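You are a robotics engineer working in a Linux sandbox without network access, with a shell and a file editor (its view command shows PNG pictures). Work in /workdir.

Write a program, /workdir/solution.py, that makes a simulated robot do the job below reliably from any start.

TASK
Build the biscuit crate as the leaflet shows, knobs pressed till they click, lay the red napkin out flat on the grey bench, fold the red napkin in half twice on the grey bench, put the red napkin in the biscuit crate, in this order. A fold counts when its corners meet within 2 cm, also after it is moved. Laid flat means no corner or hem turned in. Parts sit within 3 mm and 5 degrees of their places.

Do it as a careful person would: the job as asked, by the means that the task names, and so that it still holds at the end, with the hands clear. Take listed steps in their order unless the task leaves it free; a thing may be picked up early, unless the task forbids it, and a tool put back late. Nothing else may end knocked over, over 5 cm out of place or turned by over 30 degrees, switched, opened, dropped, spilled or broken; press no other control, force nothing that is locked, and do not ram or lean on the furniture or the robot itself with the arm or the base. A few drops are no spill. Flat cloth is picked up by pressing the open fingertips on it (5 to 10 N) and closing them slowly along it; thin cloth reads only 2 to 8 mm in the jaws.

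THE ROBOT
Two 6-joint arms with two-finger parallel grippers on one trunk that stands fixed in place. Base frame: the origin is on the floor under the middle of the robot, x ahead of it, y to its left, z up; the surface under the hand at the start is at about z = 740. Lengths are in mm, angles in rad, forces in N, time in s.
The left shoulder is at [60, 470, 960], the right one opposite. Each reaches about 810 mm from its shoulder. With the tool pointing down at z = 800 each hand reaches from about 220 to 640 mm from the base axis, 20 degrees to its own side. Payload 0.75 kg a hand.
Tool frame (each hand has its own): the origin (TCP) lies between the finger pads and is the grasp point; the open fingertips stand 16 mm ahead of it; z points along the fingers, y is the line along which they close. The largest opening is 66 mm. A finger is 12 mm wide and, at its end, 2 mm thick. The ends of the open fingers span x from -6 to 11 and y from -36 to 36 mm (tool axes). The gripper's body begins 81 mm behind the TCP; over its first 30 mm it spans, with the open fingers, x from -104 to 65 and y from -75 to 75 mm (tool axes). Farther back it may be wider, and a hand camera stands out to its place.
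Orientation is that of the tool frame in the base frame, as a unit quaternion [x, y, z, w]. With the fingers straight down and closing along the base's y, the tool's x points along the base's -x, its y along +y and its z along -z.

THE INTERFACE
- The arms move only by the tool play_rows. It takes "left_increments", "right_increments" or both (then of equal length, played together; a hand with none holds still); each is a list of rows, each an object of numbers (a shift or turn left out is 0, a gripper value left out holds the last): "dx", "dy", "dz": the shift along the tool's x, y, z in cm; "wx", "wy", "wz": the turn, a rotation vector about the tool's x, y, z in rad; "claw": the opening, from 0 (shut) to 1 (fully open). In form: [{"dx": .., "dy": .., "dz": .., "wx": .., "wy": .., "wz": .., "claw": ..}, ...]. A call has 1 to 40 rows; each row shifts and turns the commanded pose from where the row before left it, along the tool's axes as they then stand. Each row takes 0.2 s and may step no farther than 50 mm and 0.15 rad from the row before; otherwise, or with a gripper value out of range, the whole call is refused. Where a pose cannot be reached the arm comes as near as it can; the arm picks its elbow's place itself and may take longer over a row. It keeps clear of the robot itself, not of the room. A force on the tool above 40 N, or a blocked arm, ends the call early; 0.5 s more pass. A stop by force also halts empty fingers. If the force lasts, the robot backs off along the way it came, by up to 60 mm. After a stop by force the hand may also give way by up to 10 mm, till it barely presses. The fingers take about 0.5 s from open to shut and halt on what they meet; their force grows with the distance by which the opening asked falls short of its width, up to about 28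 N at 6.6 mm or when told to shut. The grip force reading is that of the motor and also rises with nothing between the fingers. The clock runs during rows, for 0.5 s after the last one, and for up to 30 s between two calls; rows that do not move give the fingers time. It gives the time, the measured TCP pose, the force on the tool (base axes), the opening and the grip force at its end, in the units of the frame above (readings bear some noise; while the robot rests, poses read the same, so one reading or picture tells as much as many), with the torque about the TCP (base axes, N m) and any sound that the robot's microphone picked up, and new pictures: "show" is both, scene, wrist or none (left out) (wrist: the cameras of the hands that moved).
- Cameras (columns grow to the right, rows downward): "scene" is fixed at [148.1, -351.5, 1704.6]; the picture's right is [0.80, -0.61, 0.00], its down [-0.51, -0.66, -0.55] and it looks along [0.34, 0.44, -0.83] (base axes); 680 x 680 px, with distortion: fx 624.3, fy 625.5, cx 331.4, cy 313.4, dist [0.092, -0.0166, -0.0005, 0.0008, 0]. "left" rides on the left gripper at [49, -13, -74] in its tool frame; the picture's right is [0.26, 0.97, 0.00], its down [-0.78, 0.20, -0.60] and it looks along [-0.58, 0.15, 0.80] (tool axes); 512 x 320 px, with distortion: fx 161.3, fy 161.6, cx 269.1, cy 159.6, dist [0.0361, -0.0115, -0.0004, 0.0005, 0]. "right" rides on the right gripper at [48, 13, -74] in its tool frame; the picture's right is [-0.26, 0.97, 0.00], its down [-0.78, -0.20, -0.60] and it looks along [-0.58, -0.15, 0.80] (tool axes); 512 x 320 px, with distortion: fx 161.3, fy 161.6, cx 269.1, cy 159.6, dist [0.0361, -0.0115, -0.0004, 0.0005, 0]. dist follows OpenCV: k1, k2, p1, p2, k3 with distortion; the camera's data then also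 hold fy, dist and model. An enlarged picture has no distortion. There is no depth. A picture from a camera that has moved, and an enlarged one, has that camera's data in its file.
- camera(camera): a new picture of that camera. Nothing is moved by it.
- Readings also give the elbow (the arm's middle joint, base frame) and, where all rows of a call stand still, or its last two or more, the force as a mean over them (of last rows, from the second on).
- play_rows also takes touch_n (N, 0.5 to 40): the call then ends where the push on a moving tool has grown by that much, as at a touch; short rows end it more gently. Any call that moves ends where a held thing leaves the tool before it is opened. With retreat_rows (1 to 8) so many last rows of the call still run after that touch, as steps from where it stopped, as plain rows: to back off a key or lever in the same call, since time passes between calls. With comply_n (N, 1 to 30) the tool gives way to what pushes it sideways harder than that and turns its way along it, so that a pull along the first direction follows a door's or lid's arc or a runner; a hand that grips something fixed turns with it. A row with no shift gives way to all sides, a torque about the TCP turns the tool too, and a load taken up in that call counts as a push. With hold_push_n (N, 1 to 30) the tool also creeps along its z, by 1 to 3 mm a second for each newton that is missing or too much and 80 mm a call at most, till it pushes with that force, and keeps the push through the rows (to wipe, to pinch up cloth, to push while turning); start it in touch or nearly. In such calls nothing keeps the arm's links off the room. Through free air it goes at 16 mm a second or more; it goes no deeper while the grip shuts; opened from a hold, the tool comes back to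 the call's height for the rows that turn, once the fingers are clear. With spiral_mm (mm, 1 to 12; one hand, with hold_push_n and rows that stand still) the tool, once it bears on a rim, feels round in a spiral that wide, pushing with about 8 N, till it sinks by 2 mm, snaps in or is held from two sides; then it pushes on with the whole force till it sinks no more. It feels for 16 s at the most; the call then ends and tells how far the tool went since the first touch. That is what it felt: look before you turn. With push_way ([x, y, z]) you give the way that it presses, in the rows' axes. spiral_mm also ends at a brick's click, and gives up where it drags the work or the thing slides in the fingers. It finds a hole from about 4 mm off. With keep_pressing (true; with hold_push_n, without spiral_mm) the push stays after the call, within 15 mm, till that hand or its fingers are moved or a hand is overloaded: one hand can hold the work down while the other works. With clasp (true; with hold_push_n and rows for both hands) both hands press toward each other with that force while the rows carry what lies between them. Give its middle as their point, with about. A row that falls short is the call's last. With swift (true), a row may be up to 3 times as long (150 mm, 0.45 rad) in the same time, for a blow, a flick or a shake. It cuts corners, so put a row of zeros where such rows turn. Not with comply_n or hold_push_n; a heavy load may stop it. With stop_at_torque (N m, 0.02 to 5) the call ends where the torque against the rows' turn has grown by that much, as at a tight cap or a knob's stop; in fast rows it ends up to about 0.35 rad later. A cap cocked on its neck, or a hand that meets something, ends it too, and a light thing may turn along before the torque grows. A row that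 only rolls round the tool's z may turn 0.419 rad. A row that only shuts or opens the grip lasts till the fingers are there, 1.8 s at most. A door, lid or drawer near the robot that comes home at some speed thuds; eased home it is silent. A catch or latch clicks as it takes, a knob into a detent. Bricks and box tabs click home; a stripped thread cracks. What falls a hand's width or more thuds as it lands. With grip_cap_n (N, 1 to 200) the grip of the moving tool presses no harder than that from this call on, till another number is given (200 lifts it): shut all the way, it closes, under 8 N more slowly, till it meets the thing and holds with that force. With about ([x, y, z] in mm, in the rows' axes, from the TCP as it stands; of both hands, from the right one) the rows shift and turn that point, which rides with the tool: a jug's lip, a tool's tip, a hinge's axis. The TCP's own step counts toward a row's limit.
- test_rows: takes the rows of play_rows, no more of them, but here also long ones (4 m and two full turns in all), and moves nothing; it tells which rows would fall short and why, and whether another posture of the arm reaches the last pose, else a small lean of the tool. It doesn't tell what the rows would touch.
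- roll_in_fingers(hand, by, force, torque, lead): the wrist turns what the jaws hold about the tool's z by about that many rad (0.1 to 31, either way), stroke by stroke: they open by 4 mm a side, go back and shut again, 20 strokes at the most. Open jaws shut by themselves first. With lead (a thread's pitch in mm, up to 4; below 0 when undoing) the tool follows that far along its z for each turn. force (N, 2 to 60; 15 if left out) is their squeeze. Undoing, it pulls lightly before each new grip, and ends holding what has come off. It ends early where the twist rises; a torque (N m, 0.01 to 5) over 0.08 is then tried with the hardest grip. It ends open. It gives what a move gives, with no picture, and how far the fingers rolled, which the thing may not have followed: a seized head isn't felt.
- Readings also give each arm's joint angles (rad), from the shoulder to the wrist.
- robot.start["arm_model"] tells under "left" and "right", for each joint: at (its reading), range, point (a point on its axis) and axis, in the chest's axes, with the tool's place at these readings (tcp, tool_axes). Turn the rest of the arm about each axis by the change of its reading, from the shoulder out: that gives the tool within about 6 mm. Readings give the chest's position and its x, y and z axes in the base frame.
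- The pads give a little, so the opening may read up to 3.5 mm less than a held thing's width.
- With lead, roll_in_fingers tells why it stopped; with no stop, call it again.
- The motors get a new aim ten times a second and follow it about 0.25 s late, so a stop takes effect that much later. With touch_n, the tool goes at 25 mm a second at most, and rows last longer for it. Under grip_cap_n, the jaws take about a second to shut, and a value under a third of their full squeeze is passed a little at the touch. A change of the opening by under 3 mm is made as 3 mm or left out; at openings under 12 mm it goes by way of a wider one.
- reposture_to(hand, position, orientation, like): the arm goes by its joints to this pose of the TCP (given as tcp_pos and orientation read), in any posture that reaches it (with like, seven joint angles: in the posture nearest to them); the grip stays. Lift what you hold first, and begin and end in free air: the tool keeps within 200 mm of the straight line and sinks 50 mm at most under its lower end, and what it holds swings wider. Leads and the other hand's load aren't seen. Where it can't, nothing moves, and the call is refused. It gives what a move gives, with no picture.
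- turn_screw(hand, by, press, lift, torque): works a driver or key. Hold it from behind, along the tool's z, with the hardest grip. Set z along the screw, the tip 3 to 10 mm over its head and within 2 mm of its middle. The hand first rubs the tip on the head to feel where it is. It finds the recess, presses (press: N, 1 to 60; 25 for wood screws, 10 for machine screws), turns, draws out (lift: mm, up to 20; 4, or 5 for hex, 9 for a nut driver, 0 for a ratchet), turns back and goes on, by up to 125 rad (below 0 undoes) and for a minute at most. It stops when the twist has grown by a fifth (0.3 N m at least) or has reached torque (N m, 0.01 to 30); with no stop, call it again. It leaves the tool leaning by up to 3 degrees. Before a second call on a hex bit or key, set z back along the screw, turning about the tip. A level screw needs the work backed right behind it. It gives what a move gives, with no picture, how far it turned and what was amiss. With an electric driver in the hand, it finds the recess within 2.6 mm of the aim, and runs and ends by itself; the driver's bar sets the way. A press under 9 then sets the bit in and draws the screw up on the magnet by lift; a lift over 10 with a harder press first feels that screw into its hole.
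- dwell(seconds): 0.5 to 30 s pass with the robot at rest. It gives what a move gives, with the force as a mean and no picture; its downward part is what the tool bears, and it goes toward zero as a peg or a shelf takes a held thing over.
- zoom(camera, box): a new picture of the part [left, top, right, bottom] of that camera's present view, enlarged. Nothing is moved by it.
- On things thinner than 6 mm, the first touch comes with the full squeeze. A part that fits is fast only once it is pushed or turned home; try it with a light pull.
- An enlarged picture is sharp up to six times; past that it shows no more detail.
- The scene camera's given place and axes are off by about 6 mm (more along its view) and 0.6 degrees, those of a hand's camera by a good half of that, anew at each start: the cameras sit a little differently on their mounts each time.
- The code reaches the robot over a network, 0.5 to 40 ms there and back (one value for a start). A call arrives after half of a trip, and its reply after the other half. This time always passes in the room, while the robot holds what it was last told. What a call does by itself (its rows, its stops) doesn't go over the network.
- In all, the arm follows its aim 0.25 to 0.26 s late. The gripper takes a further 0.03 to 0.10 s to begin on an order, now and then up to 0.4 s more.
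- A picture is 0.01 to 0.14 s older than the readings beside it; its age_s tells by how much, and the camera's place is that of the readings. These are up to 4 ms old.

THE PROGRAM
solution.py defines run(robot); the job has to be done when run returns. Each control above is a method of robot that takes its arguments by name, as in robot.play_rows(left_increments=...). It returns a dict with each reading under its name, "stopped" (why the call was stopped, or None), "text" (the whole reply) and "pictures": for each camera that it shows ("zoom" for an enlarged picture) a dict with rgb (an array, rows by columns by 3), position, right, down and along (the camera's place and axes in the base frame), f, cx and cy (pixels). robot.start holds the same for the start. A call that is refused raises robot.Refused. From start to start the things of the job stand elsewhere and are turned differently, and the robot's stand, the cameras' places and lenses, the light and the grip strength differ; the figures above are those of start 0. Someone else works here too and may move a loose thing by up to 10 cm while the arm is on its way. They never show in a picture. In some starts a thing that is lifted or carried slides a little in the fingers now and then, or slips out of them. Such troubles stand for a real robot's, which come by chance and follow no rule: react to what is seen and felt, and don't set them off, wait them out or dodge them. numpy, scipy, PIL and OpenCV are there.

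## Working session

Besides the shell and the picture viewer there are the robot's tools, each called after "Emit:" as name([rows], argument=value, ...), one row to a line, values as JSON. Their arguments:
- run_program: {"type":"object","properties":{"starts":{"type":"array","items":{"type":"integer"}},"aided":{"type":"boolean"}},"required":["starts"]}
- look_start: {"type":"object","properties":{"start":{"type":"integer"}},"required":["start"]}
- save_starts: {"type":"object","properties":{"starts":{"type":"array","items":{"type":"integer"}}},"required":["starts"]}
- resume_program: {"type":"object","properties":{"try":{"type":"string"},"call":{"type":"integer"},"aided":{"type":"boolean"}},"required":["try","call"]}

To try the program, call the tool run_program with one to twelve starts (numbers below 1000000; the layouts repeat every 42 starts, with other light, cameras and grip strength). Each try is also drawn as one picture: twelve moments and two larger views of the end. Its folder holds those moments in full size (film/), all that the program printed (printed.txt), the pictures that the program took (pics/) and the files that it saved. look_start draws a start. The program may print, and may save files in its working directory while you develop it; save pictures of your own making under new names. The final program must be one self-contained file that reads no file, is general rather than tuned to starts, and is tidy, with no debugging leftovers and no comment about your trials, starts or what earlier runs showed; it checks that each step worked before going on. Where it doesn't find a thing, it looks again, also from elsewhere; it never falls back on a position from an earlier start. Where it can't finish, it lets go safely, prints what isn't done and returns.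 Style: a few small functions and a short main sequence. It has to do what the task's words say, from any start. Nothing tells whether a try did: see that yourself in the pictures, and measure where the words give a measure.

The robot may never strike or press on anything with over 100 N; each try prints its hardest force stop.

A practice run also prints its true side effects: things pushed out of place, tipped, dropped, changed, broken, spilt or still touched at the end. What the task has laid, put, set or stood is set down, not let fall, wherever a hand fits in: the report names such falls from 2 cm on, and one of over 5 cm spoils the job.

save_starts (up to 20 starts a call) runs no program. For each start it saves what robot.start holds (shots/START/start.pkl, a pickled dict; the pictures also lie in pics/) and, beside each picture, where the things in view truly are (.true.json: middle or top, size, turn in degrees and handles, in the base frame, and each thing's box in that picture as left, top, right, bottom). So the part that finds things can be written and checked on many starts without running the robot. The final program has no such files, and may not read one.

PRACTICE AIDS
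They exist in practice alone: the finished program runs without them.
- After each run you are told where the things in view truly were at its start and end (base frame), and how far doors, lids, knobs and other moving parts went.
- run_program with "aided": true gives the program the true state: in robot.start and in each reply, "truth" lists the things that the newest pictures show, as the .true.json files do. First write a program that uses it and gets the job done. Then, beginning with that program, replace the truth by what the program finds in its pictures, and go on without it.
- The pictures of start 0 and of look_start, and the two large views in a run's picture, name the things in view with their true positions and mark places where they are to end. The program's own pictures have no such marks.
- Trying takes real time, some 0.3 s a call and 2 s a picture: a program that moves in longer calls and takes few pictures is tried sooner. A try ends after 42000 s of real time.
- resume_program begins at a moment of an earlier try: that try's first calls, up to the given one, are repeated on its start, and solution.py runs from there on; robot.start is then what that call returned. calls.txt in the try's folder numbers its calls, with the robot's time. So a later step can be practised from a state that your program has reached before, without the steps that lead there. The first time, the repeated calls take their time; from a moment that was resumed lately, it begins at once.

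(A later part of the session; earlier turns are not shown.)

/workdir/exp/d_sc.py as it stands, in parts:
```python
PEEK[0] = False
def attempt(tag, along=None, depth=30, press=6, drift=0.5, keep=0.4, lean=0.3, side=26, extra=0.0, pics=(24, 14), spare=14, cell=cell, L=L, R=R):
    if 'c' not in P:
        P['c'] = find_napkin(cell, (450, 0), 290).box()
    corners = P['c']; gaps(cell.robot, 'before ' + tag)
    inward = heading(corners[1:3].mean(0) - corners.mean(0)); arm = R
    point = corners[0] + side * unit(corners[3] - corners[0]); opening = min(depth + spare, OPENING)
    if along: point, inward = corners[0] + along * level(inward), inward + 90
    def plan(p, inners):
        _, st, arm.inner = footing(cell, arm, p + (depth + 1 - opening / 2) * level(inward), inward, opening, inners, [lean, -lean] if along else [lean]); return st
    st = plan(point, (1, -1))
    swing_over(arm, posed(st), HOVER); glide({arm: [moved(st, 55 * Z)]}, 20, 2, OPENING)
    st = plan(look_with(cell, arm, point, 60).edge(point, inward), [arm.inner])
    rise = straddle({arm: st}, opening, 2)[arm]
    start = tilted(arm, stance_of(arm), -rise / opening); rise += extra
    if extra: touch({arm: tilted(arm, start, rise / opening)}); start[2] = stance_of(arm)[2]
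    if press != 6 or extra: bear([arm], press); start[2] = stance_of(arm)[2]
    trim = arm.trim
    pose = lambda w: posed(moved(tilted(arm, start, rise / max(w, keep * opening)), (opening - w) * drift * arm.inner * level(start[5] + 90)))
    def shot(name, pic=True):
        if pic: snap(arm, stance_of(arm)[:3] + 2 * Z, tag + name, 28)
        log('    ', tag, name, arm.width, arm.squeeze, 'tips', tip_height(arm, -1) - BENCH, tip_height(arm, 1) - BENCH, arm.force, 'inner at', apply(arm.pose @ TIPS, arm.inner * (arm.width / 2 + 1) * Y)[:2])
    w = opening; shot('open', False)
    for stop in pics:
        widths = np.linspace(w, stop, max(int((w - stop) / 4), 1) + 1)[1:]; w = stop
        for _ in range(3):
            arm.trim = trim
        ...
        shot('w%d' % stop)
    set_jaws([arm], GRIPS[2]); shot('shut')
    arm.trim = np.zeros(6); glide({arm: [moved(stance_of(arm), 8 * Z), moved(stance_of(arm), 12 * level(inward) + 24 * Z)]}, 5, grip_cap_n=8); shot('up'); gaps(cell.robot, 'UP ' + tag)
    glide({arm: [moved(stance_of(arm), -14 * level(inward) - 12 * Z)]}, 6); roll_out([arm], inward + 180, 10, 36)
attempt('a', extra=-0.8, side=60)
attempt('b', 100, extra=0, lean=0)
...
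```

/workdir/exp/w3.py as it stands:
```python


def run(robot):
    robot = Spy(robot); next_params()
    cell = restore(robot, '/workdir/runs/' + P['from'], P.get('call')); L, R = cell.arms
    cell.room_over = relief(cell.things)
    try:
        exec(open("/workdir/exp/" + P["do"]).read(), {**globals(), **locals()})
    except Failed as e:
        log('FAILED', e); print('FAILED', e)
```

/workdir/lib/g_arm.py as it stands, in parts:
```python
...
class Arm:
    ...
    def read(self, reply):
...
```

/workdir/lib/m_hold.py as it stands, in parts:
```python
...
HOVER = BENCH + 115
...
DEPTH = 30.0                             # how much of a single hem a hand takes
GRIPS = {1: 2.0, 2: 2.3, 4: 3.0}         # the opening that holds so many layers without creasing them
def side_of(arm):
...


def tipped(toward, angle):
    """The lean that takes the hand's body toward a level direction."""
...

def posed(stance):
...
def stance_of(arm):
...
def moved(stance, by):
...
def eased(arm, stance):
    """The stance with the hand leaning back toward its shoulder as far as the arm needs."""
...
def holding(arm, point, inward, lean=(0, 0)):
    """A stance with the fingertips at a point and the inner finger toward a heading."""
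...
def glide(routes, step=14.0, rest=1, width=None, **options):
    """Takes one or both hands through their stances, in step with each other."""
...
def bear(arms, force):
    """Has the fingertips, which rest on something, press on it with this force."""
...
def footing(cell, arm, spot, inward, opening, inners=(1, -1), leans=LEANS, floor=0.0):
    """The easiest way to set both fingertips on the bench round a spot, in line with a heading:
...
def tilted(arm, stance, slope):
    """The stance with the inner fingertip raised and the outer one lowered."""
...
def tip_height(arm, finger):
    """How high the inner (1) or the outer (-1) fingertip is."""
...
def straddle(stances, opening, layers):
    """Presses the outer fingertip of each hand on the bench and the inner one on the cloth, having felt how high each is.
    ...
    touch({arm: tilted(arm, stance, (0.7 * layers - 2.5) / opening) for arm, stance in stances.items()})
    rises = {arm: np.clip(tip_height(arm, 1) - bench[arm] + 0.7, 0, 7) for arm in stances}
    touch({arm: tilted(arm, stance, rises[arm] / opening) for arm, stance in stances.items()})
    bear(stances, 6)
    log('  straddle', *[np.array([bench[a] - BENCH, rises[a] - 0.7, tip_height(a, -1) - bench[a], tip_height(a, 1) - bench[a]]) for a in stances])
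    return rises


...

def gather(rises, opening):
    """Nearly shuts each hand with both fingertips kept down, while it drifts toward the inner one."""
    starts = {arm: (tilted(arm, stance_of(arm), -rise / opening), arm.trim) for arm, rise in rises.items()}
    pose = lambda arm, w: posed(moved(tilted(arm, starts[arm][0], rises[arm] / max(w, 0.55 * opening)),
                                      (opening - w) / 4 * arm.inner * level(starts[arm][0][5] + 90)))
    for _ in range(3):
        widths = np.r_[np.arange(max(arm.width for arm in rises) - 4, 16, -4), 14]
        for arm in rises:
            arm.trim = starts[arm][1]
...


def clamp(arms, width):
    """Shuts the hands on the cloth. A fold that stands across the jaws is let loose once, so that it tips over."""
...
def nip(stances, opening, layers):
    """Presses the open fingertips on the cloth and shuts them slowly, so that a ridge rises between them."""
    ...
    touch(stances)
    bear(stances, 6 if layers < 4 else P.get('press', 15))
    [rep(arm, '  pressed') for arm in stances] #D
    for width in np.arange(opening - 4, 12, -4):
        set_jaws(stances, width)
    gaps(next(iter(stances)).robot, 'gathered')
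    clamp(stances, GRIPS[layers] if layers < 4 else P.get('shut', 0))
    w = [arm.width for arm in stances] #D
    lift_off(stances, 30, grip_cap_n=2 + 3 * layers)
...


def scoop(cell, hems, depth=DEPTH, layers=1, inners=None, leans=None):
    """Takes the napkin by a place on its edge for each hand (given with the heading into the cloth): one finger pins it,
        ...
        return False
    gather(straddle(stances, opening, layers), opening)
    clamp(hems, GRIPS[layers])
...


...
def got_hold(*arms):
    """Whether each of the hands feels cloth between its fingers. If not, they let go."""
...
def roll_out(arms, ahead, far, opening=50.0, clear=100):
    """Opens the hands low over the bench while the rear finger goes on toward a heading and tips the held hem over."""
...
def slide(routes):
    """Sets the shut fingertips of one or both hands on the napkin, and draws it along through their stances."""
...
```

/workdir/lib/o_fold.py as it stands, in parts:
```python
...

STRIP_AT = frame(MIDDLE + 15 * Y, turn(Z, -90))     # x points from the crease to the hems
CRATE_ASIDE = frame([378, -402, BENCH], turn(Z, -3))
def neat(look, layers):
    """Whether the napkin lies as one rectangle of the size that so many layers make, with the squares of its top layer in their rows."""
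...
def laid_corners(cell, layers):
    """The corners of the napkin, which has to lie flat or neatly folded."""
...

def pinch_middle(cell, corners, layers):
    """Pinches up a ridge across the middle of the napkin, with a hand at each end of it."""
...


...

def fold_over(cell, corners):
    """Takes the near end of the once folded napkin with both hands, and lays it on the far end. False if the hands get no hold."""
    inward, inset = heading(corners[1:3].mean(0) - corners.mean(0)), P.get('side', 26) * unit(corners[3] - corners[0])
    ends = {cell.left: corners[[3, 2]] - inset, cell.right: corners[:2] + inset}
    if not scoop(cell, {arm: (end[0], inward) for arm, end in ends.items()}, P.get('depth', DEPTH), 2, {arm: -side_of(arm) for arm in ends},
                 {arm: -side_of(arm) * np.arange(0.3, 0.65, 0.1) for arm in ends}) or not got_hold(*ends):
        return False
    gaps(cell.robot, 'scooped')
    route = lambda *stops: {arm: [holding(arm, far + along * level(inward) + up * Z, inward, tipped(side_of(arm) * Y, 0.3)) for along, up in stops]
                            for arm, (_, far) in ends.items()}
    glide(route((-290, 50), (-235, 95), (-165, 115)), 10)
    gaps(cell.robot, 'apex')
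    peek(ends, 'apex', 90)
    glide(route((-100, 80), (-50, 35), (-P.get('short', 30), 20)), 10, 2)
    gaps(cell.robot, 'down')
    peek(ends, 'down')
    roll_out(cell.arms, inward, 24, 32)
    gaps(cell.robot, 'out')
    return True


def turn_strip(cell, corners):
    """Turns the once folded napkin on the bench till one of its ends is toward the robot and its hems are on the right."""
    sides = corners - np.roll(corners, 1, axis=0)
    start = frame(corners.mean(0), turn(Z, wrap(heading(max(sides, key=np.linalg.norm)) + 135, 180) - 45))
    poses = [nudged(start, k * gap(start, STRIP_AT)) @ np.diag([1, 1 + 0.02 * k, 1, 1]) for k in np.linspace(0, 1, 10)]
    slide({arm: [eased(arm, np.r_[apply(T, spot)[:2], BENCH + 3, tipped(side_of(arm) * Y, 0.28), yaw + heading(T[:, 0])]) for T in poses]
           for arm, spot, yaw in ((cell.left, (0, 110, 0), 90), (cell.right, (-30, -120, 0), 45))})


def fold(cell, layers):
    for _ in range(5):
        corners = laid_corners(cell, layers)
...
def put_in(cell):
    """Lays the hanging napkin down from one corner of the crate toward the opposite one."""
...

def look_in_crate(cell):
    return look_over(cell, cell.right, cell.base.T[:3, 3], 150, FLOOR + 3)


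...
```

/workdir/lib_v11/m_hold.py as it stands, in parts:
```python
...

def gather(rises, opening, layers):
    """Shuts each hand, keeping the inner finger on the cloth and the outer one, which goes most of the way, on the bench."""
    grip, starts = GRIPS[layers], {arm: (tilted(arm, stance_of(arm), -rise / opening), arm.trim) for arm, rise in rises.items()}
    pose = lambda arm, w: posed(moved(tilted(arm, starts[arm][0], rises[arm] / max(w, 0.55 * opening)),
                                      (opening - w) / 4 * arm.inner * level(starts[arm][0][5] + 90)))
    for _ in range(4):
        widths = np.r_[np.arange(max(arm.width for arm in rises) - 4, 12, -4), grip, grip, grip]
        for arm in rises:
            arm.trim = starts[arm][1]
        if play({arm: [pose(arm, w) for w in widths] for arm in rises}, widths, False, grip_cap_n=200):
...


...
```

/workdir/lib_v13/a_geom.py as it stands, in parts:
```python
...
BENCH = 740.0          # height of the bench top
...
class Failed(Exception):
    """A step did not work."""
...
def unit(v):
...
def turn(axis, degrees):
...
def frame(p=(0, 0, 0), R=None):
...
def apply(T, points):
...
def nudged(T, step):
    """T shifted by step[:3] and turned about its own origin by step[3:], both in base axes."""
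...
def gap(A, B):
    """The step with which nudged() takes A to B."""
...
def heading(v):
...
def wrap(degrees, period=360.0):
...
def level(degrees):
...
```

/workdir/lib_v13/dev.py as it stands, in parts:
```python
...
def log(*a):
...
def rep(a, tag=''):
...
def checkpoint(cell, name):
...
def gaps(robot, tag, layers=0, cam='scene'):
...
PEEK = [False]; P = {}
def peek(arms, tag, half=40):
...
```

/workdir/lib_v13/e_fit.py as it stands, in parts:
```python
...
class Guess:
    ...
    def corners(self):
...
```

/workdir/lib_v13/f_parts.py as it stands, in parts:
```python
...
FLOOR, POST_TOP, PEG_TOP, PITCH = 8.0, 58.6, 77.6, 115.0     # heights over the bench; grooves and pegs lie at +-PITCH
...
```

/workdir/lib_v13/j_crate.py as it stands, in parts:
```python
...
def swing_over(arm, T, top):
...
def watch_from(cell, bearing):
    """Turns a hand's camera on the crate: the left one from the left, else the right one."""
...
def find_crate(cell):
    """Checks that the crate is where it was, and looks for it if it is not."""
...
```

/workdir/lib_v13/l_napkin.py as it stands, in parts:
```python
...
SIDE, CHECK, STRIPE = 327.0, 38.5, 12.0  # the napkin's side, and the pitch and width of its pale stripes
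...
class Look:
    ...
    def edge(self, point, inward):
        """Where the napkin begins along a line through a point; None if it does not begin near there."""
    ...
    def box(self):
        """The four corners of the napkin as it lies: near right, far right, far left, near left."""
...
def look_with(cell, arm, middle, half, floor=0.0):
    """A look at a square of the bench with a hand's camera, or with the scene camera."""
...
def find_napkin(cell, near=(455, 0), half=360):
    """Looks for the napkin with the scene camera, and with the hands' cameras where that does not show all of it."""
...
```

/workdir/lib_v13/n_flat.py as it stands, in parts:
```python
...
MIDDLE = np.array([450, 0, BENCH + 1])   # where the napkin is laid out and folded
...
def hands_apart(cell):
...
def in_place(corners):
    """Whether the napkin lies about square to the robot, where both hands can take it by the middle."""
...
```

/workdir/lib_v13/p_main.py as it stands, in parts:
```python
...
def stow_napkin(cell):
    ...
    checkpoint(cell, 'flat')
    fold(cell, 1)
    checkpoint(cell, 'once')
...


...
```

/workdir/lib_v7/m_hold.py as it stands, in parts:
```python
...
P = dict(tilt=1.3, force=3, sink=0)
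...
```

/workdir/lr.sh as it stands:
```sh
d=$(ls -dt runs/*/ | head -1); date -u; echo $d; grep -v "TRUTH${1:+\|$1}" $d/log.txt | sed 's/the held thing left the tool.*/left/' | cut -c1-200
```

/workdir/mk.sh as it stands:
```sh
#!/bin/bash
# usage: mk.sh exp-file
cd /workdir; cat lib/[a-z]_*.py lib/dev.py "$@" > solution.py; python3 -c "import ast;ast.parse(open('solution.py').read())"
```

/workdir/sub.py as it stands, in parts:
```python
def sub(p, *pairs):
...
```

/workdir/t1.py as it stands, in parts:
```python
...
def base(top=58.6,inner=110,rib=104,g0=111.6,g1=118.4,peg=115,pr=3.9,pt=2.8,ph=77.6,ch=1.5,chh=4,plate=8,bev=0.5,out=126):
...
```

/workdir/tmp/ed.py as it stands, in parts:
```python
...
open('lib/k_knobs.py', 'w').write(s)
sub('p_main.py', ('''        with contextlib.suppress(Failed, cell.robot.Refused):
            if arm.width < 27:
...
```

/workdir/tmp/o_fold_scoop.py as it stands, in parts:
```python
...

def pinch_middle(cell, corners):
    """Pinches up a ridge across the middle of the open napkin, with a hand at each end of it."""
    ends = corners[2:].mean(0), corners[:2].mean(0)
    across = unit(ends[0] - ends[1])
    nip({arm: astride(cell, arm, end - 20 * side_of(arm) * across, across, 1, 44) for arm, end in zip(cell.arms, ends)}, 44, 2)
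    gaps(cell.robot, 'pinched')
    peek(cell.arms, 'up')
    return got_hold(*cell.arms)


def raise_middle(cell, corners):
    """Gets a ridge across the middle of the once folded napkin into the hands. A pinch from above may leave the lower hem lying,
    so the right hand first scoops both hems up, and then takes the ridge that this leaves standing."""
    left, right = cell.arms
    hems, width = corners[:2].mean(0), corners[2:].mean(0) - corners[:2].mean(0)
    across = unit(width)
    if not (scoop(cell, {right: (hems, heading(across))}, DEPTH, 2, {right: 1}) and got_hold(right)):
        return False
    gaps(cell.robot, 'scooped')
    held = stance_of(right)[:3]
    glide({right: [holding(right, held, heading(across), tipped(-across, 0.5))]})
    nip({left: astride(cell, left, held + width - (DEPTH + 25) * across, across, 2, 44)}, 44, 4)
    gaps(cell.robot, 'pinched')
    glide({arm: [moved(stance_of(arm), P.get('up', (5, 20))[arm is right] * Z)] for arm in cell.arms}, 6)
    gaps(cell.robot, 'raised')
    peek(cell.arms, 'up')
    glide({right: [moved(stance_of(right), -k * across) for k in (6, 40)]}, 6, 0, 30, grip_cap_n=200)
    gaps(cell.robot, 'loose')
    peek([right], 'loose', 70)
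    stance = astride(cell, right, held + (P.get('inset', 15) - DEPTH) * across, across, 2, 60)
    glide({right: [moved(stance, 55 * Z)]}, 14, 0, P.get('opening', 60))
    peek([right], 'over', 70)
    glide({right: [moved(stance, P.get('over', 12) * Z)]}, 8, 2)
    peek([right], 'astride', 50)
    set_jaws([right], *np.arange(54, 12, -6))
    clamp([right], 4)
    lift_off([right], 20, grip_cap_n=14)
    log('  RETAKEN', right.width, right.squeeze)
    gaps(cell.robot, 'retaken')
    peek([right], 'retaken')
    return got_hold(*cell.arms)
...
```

```bash
cd /workdir && cp -r lib lib_v14 && python3 - <<'EOF'
from sub import sub
sub('m_hold.py',
 ("""np.clip(tip_height(arm, 1) - bench[arm] + 0.7, 0, 7) for arm in stances}""", """np.clip(tip_height(arm, 1) - bench[arm] + (0.7 if layers == 1 else P.get('extra', -0.1)), 0, 7) for arm in stances}"""),
 ("""def gather(rises, opening):
    \"\"\"Nearly shuts each hand with both fingertips kept down, while it drifts toward the inner one.\"\"\"
    starts = {arm: (tilted(arm, stance_of(arm), -rise / opening), arm.trim) for arm, rise in rises.items()}
    pose = lambda arm, w: posed(moved(tilted(arm, starts[arm][0], rises[arm] / max(w, 0.55 * opening)),
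                                      (opening - w) / 4 * arm.inner * level(starts[arm][0][5] + 90)))
    for _ in range(3):
        widths = np.r_[np.arange(max(arm.width for arm in rises) - 4, 16, -4), 14]
""", """def gather(rises, opening, layers):
    \"\"\"Nearly shuts each hand with both fingertips kept down, while it drifts toward the inner one.\"\"\"
    starts = {arm: (tilted(arm, stance_of(arm), -rise / opening), arm.trim) for arm, rise in rises.items()}
    drift, narrowest, last = (0.25, 0.55 * opening, 14) if layers == 1 else (0.5, 10, P.get('last', 7))
    pose = lambda arm, w: posed(moved(tilted(arm, starts[arm][0], rises[arm] / max(w, narrowest)),
                                      (opening - w) * drift * arm.inner * level(starts[arm][0][5] + 90)))
    for _ in range(4):
        widths = np.r_[np.arange(max(arm.width for arm in rises) - 4, last + 2, -4), last]
"""),
 ("gather(straddle(stances, opening, layers), opening)", "gather(straddle(stances, opening, layers), opening, layers); peek(hems, 'g', 28)"))
s = open('lib/o_fold.py').read()
a, b = s.index('def fold_over'), s.index('def turn_strip')
s = s[:a] + '''def fold_over(cell, corners):
    """Lifts the once folded napkin by its near end, lays its free half down away from the robot, and brings the held end back on to
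    the free one. False if the hands do not get both layers."""
    inward, inset = heading(corners[1:3].mean(0) - corners.mean(0)), P.get('side', 26) * unit(corners[3] - corners[0])
    holds = {cell.left: corners[3] - inset, cell.right: corners[0] + inset}
    if not scoop(cell, {arm: (hold, inward) for arm, hold in holds.items()}, P.get('depth', DEPTH), 2, {arm: -side_of(arm) for arm in holds},
                 {arm: -side_of(arm) * np.arange(0.3, 0.65, 0.1) for arm in holds}) or not got_hold(*holds):
        return False
    gaps(cell.robot, 'scooped')
    route = lambda ends, ahead, *stops: {arm: [holding(arm, end + along * level(ahead) + up * Z, ahead, tipped(side_of(arm) * Y, 0.3))
                                               for along, up in stops] for arm, end in ends.items()}
    glide(route(holds, inward, (50, 50)), 8, 2)
    gaps(cell.robot, 'raised')
    look_with(cell, cell.right, holds[cell.right], 60)
    ends = {arm: np.array([335, 15 + side_of(arm) * (hands_apart(cell) / 2 + 1), BENCH]) for arm in holds}
    glide(route(ends, 0, (60, 200), (-15, 335)), 14, 5)
    gaps(cell.robot, 'hung')
    peek(ends, 'hung', 150)
    glide(route(ends, 0, (0, 295), (60, 250), (165, 120)), 10, 2)
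    gaps(cell.robot, 'apex')
    found = {arm: look_with(cell, arm, end, 70).edge(end, 0) for arm, end in ends.items()}
    log('  ends', *ends.values(), *found.values())
    ends = {arm: end if found[arm] is None else found[arm] for arm, end in ends.items()}
    glide(route(ends, 0, (100, 80), (50, 35), (P.get('short', 30), 20)), 10, 2)
    gaps(cell.robot, 'down')
    peek(ends, 'down')
    roll_out(cell.arms, 180, 20, 34)
    gaps(cell.robot, 'out')
    return True


''' + s[b:]
open('lib/o_fold.py', 'w').write(s)
EOF
cat > exp/d_f2.py <<'EOF'
PEEK[0] = True
fold(cell, 2); checkpoint(cell, 'twice')
if P.get('way'): put_in(cell); log('STOWED')
else: laid_corners(cell, 4)
EOF
echo '[{"from":"101_start13/once725.pkl","call":743,"do":"d_f2.py","oracle":24}]' > tmp/params.json; ./mk.sh exp/w3.py
```

```text
(no output)
```

Emit:
resume_program(try="101_start13", call=743, aided=true)

```text
start 13: the program ran to its end; ended at 1036 s after 47 calls; force stops 0; side effects: none; picture: runs/115_start13/film.png
truly, at the start (base frame, mm): crate base middle [464.0, 87.0, 779.0], turned -101.0 degrees; green fir side middle [499.0, 437.0, 773.0], turned 0.0 degrees; red star side middle [499.0, 402.0, 773.0], turned 0.0 degrees; cream arched side middle [499.0, 367.0, 784.0], turned 0.0 degrees; green fir side middle [500.0, 332.0, 773.0], turned 0.0 degrees; handle rail middle [499.0, 518.0, 781.0], turned 0.0 degrees; handle rail middle [499.0, 475.0, 781.0], turned 0.0 degrees; red corner knob middle [296.0, 506.0, 751.0], turned -63.0 degrees; red corner knob middle [282.0, 429.0, 751.0], turned -5.0 degrees; red corner knob middle [377.0, 285.0, 751.0], turned -68.0 degrees; red corner knob middle [286.0, 331.0, 751.0], turned 159.0 degrees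; red napkin middle [483.0, -229.0, 757.0], its own corners [[441.0, -255.0, 740.0], [388.0, -229.0, 757.0], [434.0, -199.0, 771.0], [572.0, -304.0, 741.0]], 25% lying open; grey bench top [645.0, 30.0, 740.0], turned 90.0 degrees; biscuit crate top [464.0, 87.0, 749.0], turned -101.0 degrees; crate parts board middle [474.0, 422.0, 750.0], turned -90.0 degrees
truly, at the end (base frame, mm): crate base middle [370.0, -406.0, 779.0], turned -93.0 degrees; green fir side middle [364.0, -521.0, 775.0], turned 177.0 degrees; red star side middle [255.0, -401.0, 775.0], turned -93.0 degrees; cream arched side middle [485.0, -410.0, 786.0], turned 87.0 degrees; green fir side middle [375.0, -291.0, 775.0], turned -3.0 degrees; handle rail middle [364.0, -521.0, 821.0], turned 177.0 degrees; handle rail middle [375.0, -291.0, 822.0], turned -3.0 degrees; red corner knob middle [249.0, -515.0, 823.0], turned 47.0 degrees; red corner knob middle [490.0, -296.0, 823.0], turned 63.0 degrees; red corner knob middle [479.0, -526.0, 823.0], turned -50.0 degrees; red corner knob middle [260.0, -286.0, 823.0], turned 121.0 degrees; red napkin middle [361.0, 43.0, 748.0], its own corners [[322.0, -76.0, 743.0], [347.0, -88.0, 749.0], [424.0, -26.0, 742.0], [271.0, 59.0, 741.0]], 31% lying open; grey bench top [645.0, 30.0, 740.0], turned 90.0 degrees; crate parts board middle [474.0, 422.0, 750.0], turned -90.0 degrees
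FAILED the napkin is not neatly folded
```

```bash
cd /workdir && ./lr.sh; d=$(ls -dt runs/*/ | head -1); python3 show.py 215 $(ls $d/[pv]0*.jpg | sort -t/ -k4.2)
```

```text
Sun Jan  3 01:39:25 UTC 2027
runs/115_start13/
   0 #0 PARAMS {'from': '101_start13/once725.pkl', 'call': 743, 'do': 'd_f2.py', 'oracle': 24}
 980 #748    NAP laid2 [[619, -71, 742], [290, -78, 754], [283, -84, 741], [617, -69, 741]] 0.50 757.00
 980 #748       gaps laid2 [329, 336, 3, 16, 327, 334]
 980 #748 NEAT 2 [ 5.5  7.4 11.2 15.2] squares 33 regular 32 [ 4.6  4.8  5.1  5.1  5.9 11.9]
 980 #748   plan left 1.00 [284.7  66.8 743.5  -0.3  -0.   92.5] -1
 980 #748   plan right 0.59 [292.9 -49.9 743.5   0.3   0.  -87.5] 1
 986 #753   edges (array([276.7,  66.4, 741. ]), 2.4877251724959724) (array([284.9, -50.3, 741. ]), 2.4877251724959724) [276.2  66.4 741. ] [286.4 -50.2 741. ]
 986 #753   plan left 1.00 [284.2  66.7 743.5  -0.3  -0.   92.5] -1
 986 #753   plan right 0.59 [294.4 -49.8 743.5   0.3   0.  -87.5] 1
1001 #760   straddle [0.8 0.8 0.  1.6] [1.9 1.  0.  1.8]
1004 #762     g l p [297.9  73.3 755.7] err [-3.1 -2.5 -0.1] [-0.1  0.2 -0.4] F [-0.7 -4.7 15.4] w 5.90
1004 #763     g r p [308.1 -54.4 757. ] err [-3.7  3.   0. ] [ 0.2 -0.1  0.4] F [ 0.6  5.7 12.8] w 6.30
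1005 #764   clamp [(2.6, 2.2), (2.0, 1.9)]
1007 #765   SCOOPED 30.00 [2.6, 2.0] [2.6, 2.0] [1.5, 1.3]
1007 #766     up l p [302.6  76.  778.7] err [ 1.5  0.2 -1.1] [-0.  -0.  -0.1] F [ 3.  -8.4 -6.4] w 2.60
1007 #767     up r p [310.1 -59.1 777.1] err [-1.7 -1.7 -3.8] [-0.4  0.  -0.1] F [ 2.9  4.5 -6.6] w 2.00
1007 #768    NAP scooped [[604, -64, 742], [308, -87, 779], [284, -71, 741], [603, -62, 741]] 0.47 786.00
1007 #768       gaps scooped [299, 320, 2, 48, 298, 319]
1009 #770    NAP raised [[604, -64, 742], [333, -84, 806], [293, -68, 773], [603, -62, 741]] 0.44 811.00
1009 #770       gaps raised [279, 313, 2, 54, 279, 312]
1016 #773    NAP hung [[328, -65, 751], [319, -85, 1087], [308, -40, 998], [287, 53, 741]] 0.11 1095.00
1016 #773       gaps hung [337, 249, 125, 100, 374, 274]
1016 #774     hung l p [ 320.8   84.5 1087.5] err [ 0.8  1.7 -1.7] [ 0.1  0.1 -0.1] F [ 0.9 -1.  -5.9] w 2.60
1016 #775     hung r p [ 319.7  -53.3 1089.5] err [-0.3 -0.5  0.3] [-0.2 -0.3  0.2] F [ 1.2  2.1 -5.3] w 2.00
1023 #777    NAP apex [[316, -68, 741], [500, -84, 870], [475, -30, 771], [283, 56, 741]] 0.37 879.00
1023 #777       gaps apex [225, 166, 128, 116, 289, 213]
1023 #779   ends [335.   74.5 740. ] [335.  -44.5 740. ] [324.5  74.5 740. ] None
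1028 #781    NAP down [[322, -76, 743], [362, -83, 774], [426, -28, 741], [276, 58, 741]] 0.31 782.00
1028 #781       gaps down [51, 115, 142, 91, 168, 173]
1028 #782     down l p [356.3  81.6 774.4] err [ 1.8 -1.2  0.2] [ 0.1 -0.   0. ] F [ 7.8 -7.8 -4.5] w 2.60
1028 #783     down r p [365.7 -53.6 774.7] err [ 0.7 -0.8  0.6] [-0.1 -0.2 -0.2] F [ 8.1  8.5 -4.6] w 2.00
1031 #786    NAP out [[322, -76, 743], [347, -88, 749], [424, -26, 742], [271, 59, 741]] 0.31 779.00
1031 #786       gaps out [28, 114, 144, 99, 166, 175]
1031 #786 CHECKPOINT twice
1036 #790    NAP laid4 [[322, -76, 743], [347, -88, 749], [424, -26, 742], [271, 59, 741]] 0.31 779.00
1036 #790       gaps laid4 [28, 114, 144, 99, 166, 175]
1036 #790 NEAT 4 [12.2 17.3 46.1 59.9] squares 19 regular 14 [ 8.2 13.9 13.9 17.9 20.3 22.8]
1036 #790 FAILED the napkin is not neatly folded
(1333, 860)
```

View /workdir/tmp/m.jpg

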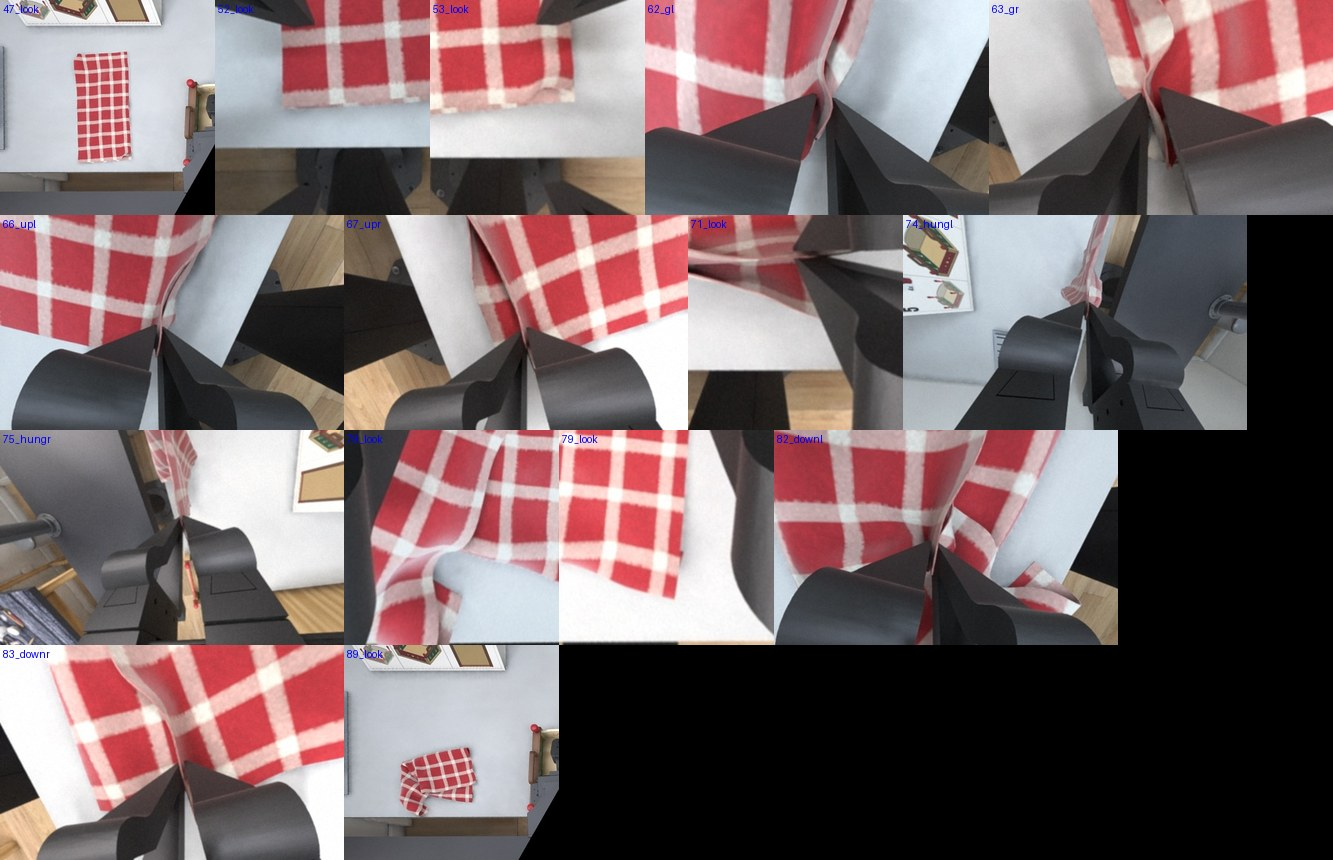

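```bash
cd /workdir && python3 - <<'EOF'
s = open('exp/d_sc.py').read()
s = s[:s.index("attempt('a'")]
s = s.replace("""    if 'c' not in P:
        P['c'] = find_napkin(cell, (450, 0), 290).box()
    corners = P['c']; gaps""", """    corners = find_napkin(cell, (450, 0), 290).box()
    if corners[0, 0] < 274: turn_strip(cell, corners); corners = find_napkin(cell, (450, 0), 290).box()
    gaps""").replace("plan(point, (1, -1))", "plan(point, (1,))").replace("keep=0.4", "keep=0.22").replace("pics=(24, 14)", "pics=(24, 16, 8)")
s = s.replace("shot('shut')", "shot('shut', False)").replace("rise = straddle", "P['extra'] = 0.7; rise = straddle")
s += """attempt('a', extra=-1.1, press=14)
attempt('b', extra=-0.8, press=14, lean=0)
attempt('c', extra=-0.8, press=10, depth=38, pics=(32, 20, 8))
attempt('d', extra=-0.8, press=10, side=42)
find_napkin(cell, (450, 0), 290); gaps(cell.robot, 'end')
"""
open('exp/d_sc.py', 'w').write(s)
EOF
echo '[{"from":"101_start13/once725.pkl","call":743,"do":"d_sc.py"}]' > tmp/params.json; ./mk.sh exp/w3.py
```

```text
(no output)
```

Emit:
resume_program(try="101_start13", call=743, aided=true)

```text
start 13: the program ran to its end; ended at 1134 s after 118 calls; force stops 0; side effects: none; picture: runs/116_start13/film.png
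truly, at the start (base frame, mm): crate base middle [464.0, 87.0, 779.0], turned -101.0 degrees; green fir side middle [499.0, 437.0, 773.0], turned 0.0 degrees; red star side middle [499.0, 402.0, 773.0], turned 0.0 degrees; cream arched side middle [499.0, 367.0, 784.0], turned 0.0 degrees; green fir side middle [500.0, 332.0, 773.0], turned 0.0 degrees; handle rail middle [499.0, 518.0, 781.0], turned 0.0 degrees; handle rail middle [499.0, 475.0, 781.0], turned 0.0 degrees; red corner knob middle [296.0, 506.0, 751.0], turned -63.0 degrees; red corner knob middle [282.0, 429.0, 751.0], turned -5.0 degrees; red corner knob middle [377.0, 285.0, 751.0], turned -68.0 degrees; red corner knob middle [286.0, 331.0, 751.0], turned 159.0 degrees; red napkin middle [483.0, -229.0, 757.0], its own corners [[441.0, -255.0, 740.0], [388.0, -229.0, 757.0], [434.0, -199.0, 771.0], [572.0, -304.0, 741.0]], 25% lying open; grey bench top [645.0, 30.0, 740.0], turned 90.0 degrees; biscuit crate top [464.0, 87.0, 749.0], turned -101.0 degrees; crate parts board middle [474.0, 422.0, 750.0], turned -90.0 degrees
truly, at the end (base frame, mm): crate base middle [370.0, -406.0, 779.0], turned -93.0 degrees; green fir side middle [364.0, -521.0, 775.0], turned 177.0 degrees; red star side middle [255.0, -401.0, 775.0], turned -93.0 degrees; cream arched side middle [485.0, -410.0, 786.0], turned 87.0 degrees; green fir side middle [375.0, -291.0, 775.0], turned -3.0 degrees; handle rail middle [364.0, -521.0, 821.0], turned 177.0 degrees; handle rail middle [375.0, -291.0, 822.0], turned -3.0 degrees; red corner knob middle [249.0, -515.0, 823.0], turned 47.0 degrees; red corner knob middle [490.0, -296.0, 823.0], turned 63.0 degrees; red corner knob middle [479.0, -526.0, 823.0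], turned -50.0 degrees; red corner knob middle [260.0, -286.0, 823.0], turned 121.0 degrees; red napkin middle [423.0, -18.0, 743.0], its own corners [[584.0, -91.0, 741.0], [260.0, -83.0, 749.0], [268.0, -98.0, 742.0], [601.0, -75.0, 741.0]], 48% lying open; grey bench top [645.0, 30.0, 740.0], turned 90.0 degrees; crate parts board middle [474.0, 422.0, 750.0], turned -90.0 degrees
```

```bash
cd /workdir && ./lr.sh 'gaps'; d=$(ls -dt runs/*/ | head -1); python3 show.py 218 $d/p0*.jpg
```

```text
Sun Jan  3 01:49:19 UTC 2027
runs/116_start13/
   0 #0 PARAMS {'from': '101_start13/once725.pkl', 'call': 743, 'do': 'd_sc.py'}
 980 #748    NAP before a [[619, -71, 742], [290, -78, 754], [283, -84, 741], [617, -69, 741]] 0.50 757.00
 998 #757   straddle [1.8 1.9 0.  2.7]
1002 #759      a open 43.90 0.10 tips 1.79 3.48 [-2.8 -3.8 21.7] inner at [319.3 -46.9]
1004 #761      a w24 23.10 0.10 tips 2.18 3.61 [-6.4 -5.6 22.8] inner at [315.3 -48.1]
1005 #763      a w16 14.90 1.80 tips 1.97 3.37 [-0.1  0.  25.1] inner at [316.4 -47.9]
1006 #764    STOP play_rows stopped in row 2 (right hand): left
1007 #766      a w8 7.30 0.60 tips 2.21 3.59 [ 2.2  5.8 23.2] inner at [317.8 -47.7]
1009 #767    STOP play_rows stopped in row 1 (right hand): left
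1009 #767    jaws stopped 2.30 [2.0]
1010 #768      a shut 2.00 22.20 tips 3.02 3.62 [ 0.7  3.7 19.2] inner at [315.4 -48. ]
1012 #770      a up 2.00 21.70 tips 22.39 22.96 [-1.4 -0.4 -6.7] inner at [326.3 -51.6]
1012 #771    NAP UP a [[613, -73, 742], [316, -75, 782], [319, -77, 761], [611, -71, 741]] 0.47 782.00
1019 #777    NAP before b [[612, -74, 742], [304, -73, 771], [287, -89, 745], [611, -71, 741]] 0.49 771.00
1036 #786   straddle [-0.3  1.9  0.1  2.8]
1041 #788      b open 43.90 0.30 tips -0.25 1.48 [-3.5 -5.7 24.8] inner at [323.2 -55.9]
1043 #790      b w24 22.40 0.10 tips -0.09 1.59 [-2.4 -0.8 22.4] inner at [320.8 -55. ]
1044 #792      b w16 15.50 0.60 tips -0.27 1.57 [ 0.9  5.  24.9] inner at [321.8 -53.2]
1045 #794      b w8 7.30 0.60 tips -0.04 1.59 [-1.6  3.7 24.9] inner at [319.8 -52.5]
1046 #795      b shut 3.30 4.30 tips 0.43 1.37 [-3.3 -2.8 21.9] inner at [318.4 -52.1]
1048 #797      b up 3.00 3.70 tips 22.56 23.46 [-0.9 -0.4 -6.2] inner at [331.7 -55.6]
1048 #798    NAP UP b [[610, -74, 742], [322, -76, 799], [318, -72, 789], [611, -70, 741]] 0.46 799.00
1056 #804    NAP before c [[610, -74, 742], [291, -83, 771], [285, -84, 763], [611, -70, 741]] 0.49 771.00
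1073 #813   straddle [ 1.8  2.1 -0.1  2.7]
1077 #815      c open 52.80 2.80 tips 1.69 3.45 [ -5.3 -11.3  23.7] inner at [327.1 -55.9]
1079 #817      c w32 32.30 0.10 tips 2.10 4.12 [-4.6 -6.8 16.1] inner at [328.8 -53.8]
1081 #818    STOP play_rows stopped in row 3 (right hand): left
1082 #820      c w20 19.80 0.10 tips 1.96 4.12 [-0.2 -0.2 15.5] inner at [329.4 -52.8]
1084 #821    STOP play_rows stopped in row 3 (right hand): left
1086 #823      c w8 7.60 0.00 tips 2.02 3.64 [-4.5 -1.7 19.9] inner at [325. -52.]
1087 #824      c shut 2.60 22.80 tips 2.47 3.26 [-3.9  0.3 20. ] inner at [323.  -51.9]
1089 #826      c up 2.60 22.50 tips 22.45 23.20 [-1.2 -0.3 -6.2] inner at [336.5 -55.3]
1089 #827    NAP UP c [[601, -81, 742], [326, -60, 804], [325, -73, 783], [603, -76, 741]] 0.45 804.00
1096 #833    NAP before d [[601, -81, 742], [279, -83, 770], [283, -84, 757], [603, -76, 741]] 0.48 770.00
1113 #842   straddle [ 1.9  1.5 -0.2  1.9]
1118 #844      d open 44.60 1.20 tips 1.58 2.99 [-2.9 -7.  21.4] inner at [318.  -38.2]
1120 #846      d w24 23.80 5.70 tips 1.87 3.21 [-7.8 -9.7 22.1] inner at [314.  -38.4]
1121 #847    STOP play_rows stopped in row 2 (right hand): left
1122 #849      d w16 15.50 3.90 tips 1.86 3.35 [-3.9 -4.8 22.9] inner at [316.8 -37.3]
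1123 #851      d w8 7.30 1.50 tips 1.78 3.03 [-1.5 -0.1 24.3] inner at [314.4 -36.5]
1125 #852      d shut 2.30 29.60 tips 2.42 3.03 [-2.8 -0.7 18.1] inner at [312.5 -35.9]
1127 #854      d up 2.00 30.10 tips 22.49 23.04 [-0.9  0.  -6.9] inner at [324.5 -40. ]
1127 #855    NAP UP d [[584, -91, 741], [305, -83, 774], [296, -89, 780], [601, -75, 741]] 0.44 795.00
1134 #861    NAP end [[584, -91, 741], [260, -83, 749], [268, -98, 742], [601, -75, 741]] 0.48 772.00
(1392, 872)
```

View /workdir/tmp/m.jpg

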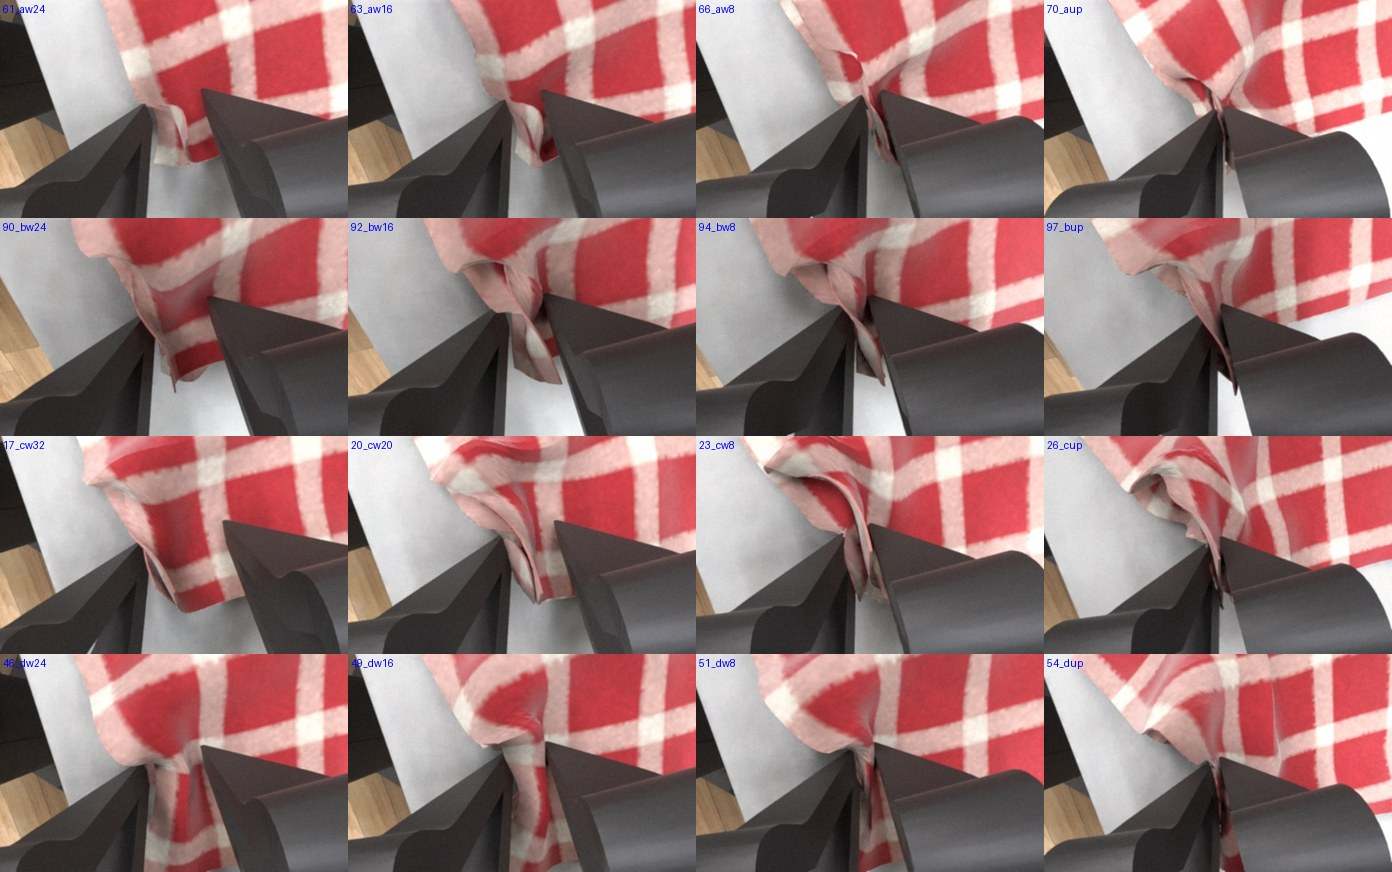

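```bash
cd /workdir && python3 - <<'EOF'
from sub import sub
sub('m_hold.py', ("P.get('extra', -0.1)", "-0.25"), ("    bear(stances, 6)\n    log('  straddle'", "    bear(stances, 6 if layers == 1 else P.get('pin', 14))\n    log('  straddle'"),
 ("""    bear(stances, 6 if layers < 4 else P.get('press', 15))
    [rep(arm, '  pressed') for arm in stances] #D
""", "    bear(stances, 6)\n"),
 ("""    gaps(next(iter(stances)).robot, 'gathered')
    clamp(stances, GRIPS[layers] if layers < 4 else P.get('shut', 0))
""", "    clamp(stances, GRIPS[layers])\n"))
s = open('lib/o_fold.py').read()
a, b = s.index('def pinch_middle'), s.index('def look_in_crate')
s = s[:a] + '''def pinch_middle(cell, corners):
    """Pinches up a ridge across the middle of the flat napkin, with a hand at each end of it. False if the hands get no hold."""
    ends, stances = np.array([corners[2:].mean(0), corners[:2].mean(0)]), {}
    across = unit(ends[0] - ends[1])
    for arm, end in zip(cell.arms, ends):
        side = side_of(arm)
        _, stances[arm], arm.inner = footing(cell, arm, end - 20 * side * across, heading(across) - 90, 44, [side], -side * np.arange(0.1, 0.65, 0.1))
        if stances[arm] is None:
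            raise Failed("the napkin is out of reach")
        swing_over(arm, posed(stances[arm]), HOVER)
    nip(stances, 44, 2)
    gaps(cell.robot, 'pinched')
    return got_hold(*stances)


def lay_double(cell):
    """Lifts the ridge till both halves hang side by side, and draws them down on to the bench toward the robot."""
    starts = {arm: stance_of(arm) for arm in cell.arms}
    span = np.linalg.norm(np.subtract(*starts.values())[:2])
    lean = lambda arm, k: tipped(side_of(arm) * Y, 0.1) + tipped(-X, 0.5 * k)
    route = lambda *stops: {arm: [holding(arm, [x, side_of(arm) * span / 2, BENCH + up], 0, lean(arm, k)) for x, up, k in stops] for arm in starts}
    glide({arm: [moved(start, 140 * Z)] for arm, start in starts.items()}, 12, 0)
    glide(route((560, 190, 0)), 14, 4)
    gaps(cell.robot, 'hung')
    glide(route((545, 150, 0), (490, 110, 0.3), (430, 55, 0.7), (385, 26, 1), (350, 17, 1)), 10, 2)
    glide({arm: [moved(stance_of(arm), [-8, 0, 3])] for arm in cell.arms}, 3, 2, 24, grip_cap_n=200)
    glide({arm: [moved(stance_of(arm), [-22, 0, 18]), moved(stance_of(arm), [-22, 0, 90])] for arm in cell.arms}, 10)
    gaps(cell.robot, 'out')


def fold_once(cell):
    for _ in range(4):
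        if pinch_middle(cell, laid_corners(cell, 1)):
            return lay_double(cell)
    raise Failed("the napkin is not folded")


def turn_strip(cell, corners):
    """Turns the once folded napkin on the bench till one of its ends is toward the robot and its crease is on the right."""
    sides = corners - np.roll(corners, 1, axis=0)
    start = frame(corners.mean(0), turn(Z, wrap(heading(max(sides, key=np.linalg.norm)) + 45, 180) + 45))
    poses = [nudged(start, k * gap(start, STRIP_AT)) @ np.diag([1, 1 + 0.02 * k, 1, 1]) for k in np.linspace(0, 1, 10)]
    slide({arm: [eased(arm, np.r_[apply(T, spot)[:2], BENCH + 3, tipped(side_of(arm) * Y, 0.28), yaw + heading(T[:, 0])]) for T in poses]
           for arm, spot, yaw in ((cell.left, (-30, 120, 0), -45), (cell.right, (0, -110, 0), -90))})


def turn_over(cell, corners):
    """Takes the near end of the once folded napkin with both hands, and lays it on the far end. False if the hands get no hold."""
    inward, inset = heading(corners[1:3].mean(0) - corners.mean(0)), P.get('side', 26) * unit(corners[3] - corners[0])
    ends = {cell.left: corners[[3, 2]] - inset, cell.right: corners[:2] + inset}
    if not scoop(cell, {arm: (end[0], inward) for arm, end in ends.items()}, P.get('depth', DEPTH), 2, {arm: -side_of(arm) for arm in ends},
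                 {arm: -side_of(arm) * np.arange(0.3, 0.65, 0.1) for arm in ends}) or not got_hold(*ends):
        return False
    gaps(cell.robot, 'scooped')
    route = lambda *stops: {arm: [holding(arm, far + along * level(inward) + up * Z, inward, tipped(side_of(arm) * Y, 0.3)) for along, up in stops]
                            for arm, (_, far) in ends.items()}
    glide(route((-290, 50), (-235, 95), (-165, 115)), 10)
    gaps(cell.robot, 'apex')
    peek(ends, 'apex', 90)
    glide(route((-100, 80), (-50, 35), (-P.get('short', 30), 20)), 10, 2)
    gaps(cell.robot, 'down')
    peek(ends, 'down')
    roll_out(cell.arms, inward, 24, 32)
    gaps(cell.robot, 'out')
    return True


def fold_again(cell):
    for _ in range(5):
        corners = laid_corners(cell, 2)
        if not (in_place(corners) and np.linalg.norm(corners[3] - corners[0]) < 0.7 * SIDE):
            turn_strip(cell, corners)
        elif turn_over(cell, corners):
            return
    raise Failed("the napkin is not folded twice")


def take_folded(cell):
    """Lifts the folded napkin by the corner where its creases meet, so that its four loose corners hang together."""
    arm = cell.right
    for _ in range(4):
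        corners = laid_corners(cell, 4)
        closed = corners[P.get('m', 0)]
        inward = heading(corners.mean(0) - closed)
        if scoop(cell, {arm: (closed, inward)}, P.get('mdepth', 40), 4) and got_hold(arm):
            gaps(cell.robot, 'scooped')
            now = stance_of(arm)[:3]
            return glide({arm: [holding(arm, now + along * level(inward) + up * Z, inward) for along, up in ((20, 55), (90, 170), (90, 290))]}, 12)
    raise Failed("the folded napkin is not taken up")


def put_in(cell):
    """Lays the hanging napkin down from one corner of the crate toward the opposite one."""
    arm = cell.right

    def route(*stops):
        diagonal = cell.base.T @ frame(FLOOR * Z, turn(Z, 45))
        return {arm: [holding(arm, apply(diagonal, [along, 0, up]), heading(diagonal[:, 0])) for along, up in stops]}

    take_folded(cell)
    gaps(cell.robot, 'hang')
    peek([arm], 'hang', 130)
    glide(route((70, 320)))
    watch_from(cell, 100)
    find_crate(cell)
    glide(route((70, 320), (100, 220)), 10, 3)
    gaps(cell.robot, 'hang', cam='left')
    glide(route((97, 190), (45, 150), (-15, 95), (-65, 42), (-88, 14)), 8, 2)
    gaps(cell.robot, 'laid', cam='left')
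    peek([arm], 'laid', 90)
    roll_out([arm], heading(cell.base.T[:, 0]) - 135, 4, 22, 180)
    look = look_in_crate(cell)
    gaps(cell.robot, 'in', 4, 'right')
    if not neat(look, 4):
        raise Failed("the napkin does not lie folded in the crate")


''' + s[b:]
s = s.replace("STRIP_AT = frame(MIDDLE + 15 * Y, turn(Z, -90))", "STRIP_AT = frame(MIDDLE - 15 * Y, turn(Z, 90))")
open('lib/o_fold.py', 'w').write(s)
sub('p_main.py', ("fold(cell, 1)", "fold_once(cell)"), ("fold(cell, 2)", "fold_again(cell)"))
EOF
cat > exp/d_f2.py <<'EOF'
PEEK[0] = True
fold_again(cell); checkpoint(cell, 'twice')
put_in(cell); log('STOWED')
EOF
echo '[{"from":"101_start13/once725.pkl","call":743,"do":"d_f2.py","oracle":30,"m":3}]' > tmp/params.json; ./mk.sh exp/w3.py
```

```text
(no output)
```

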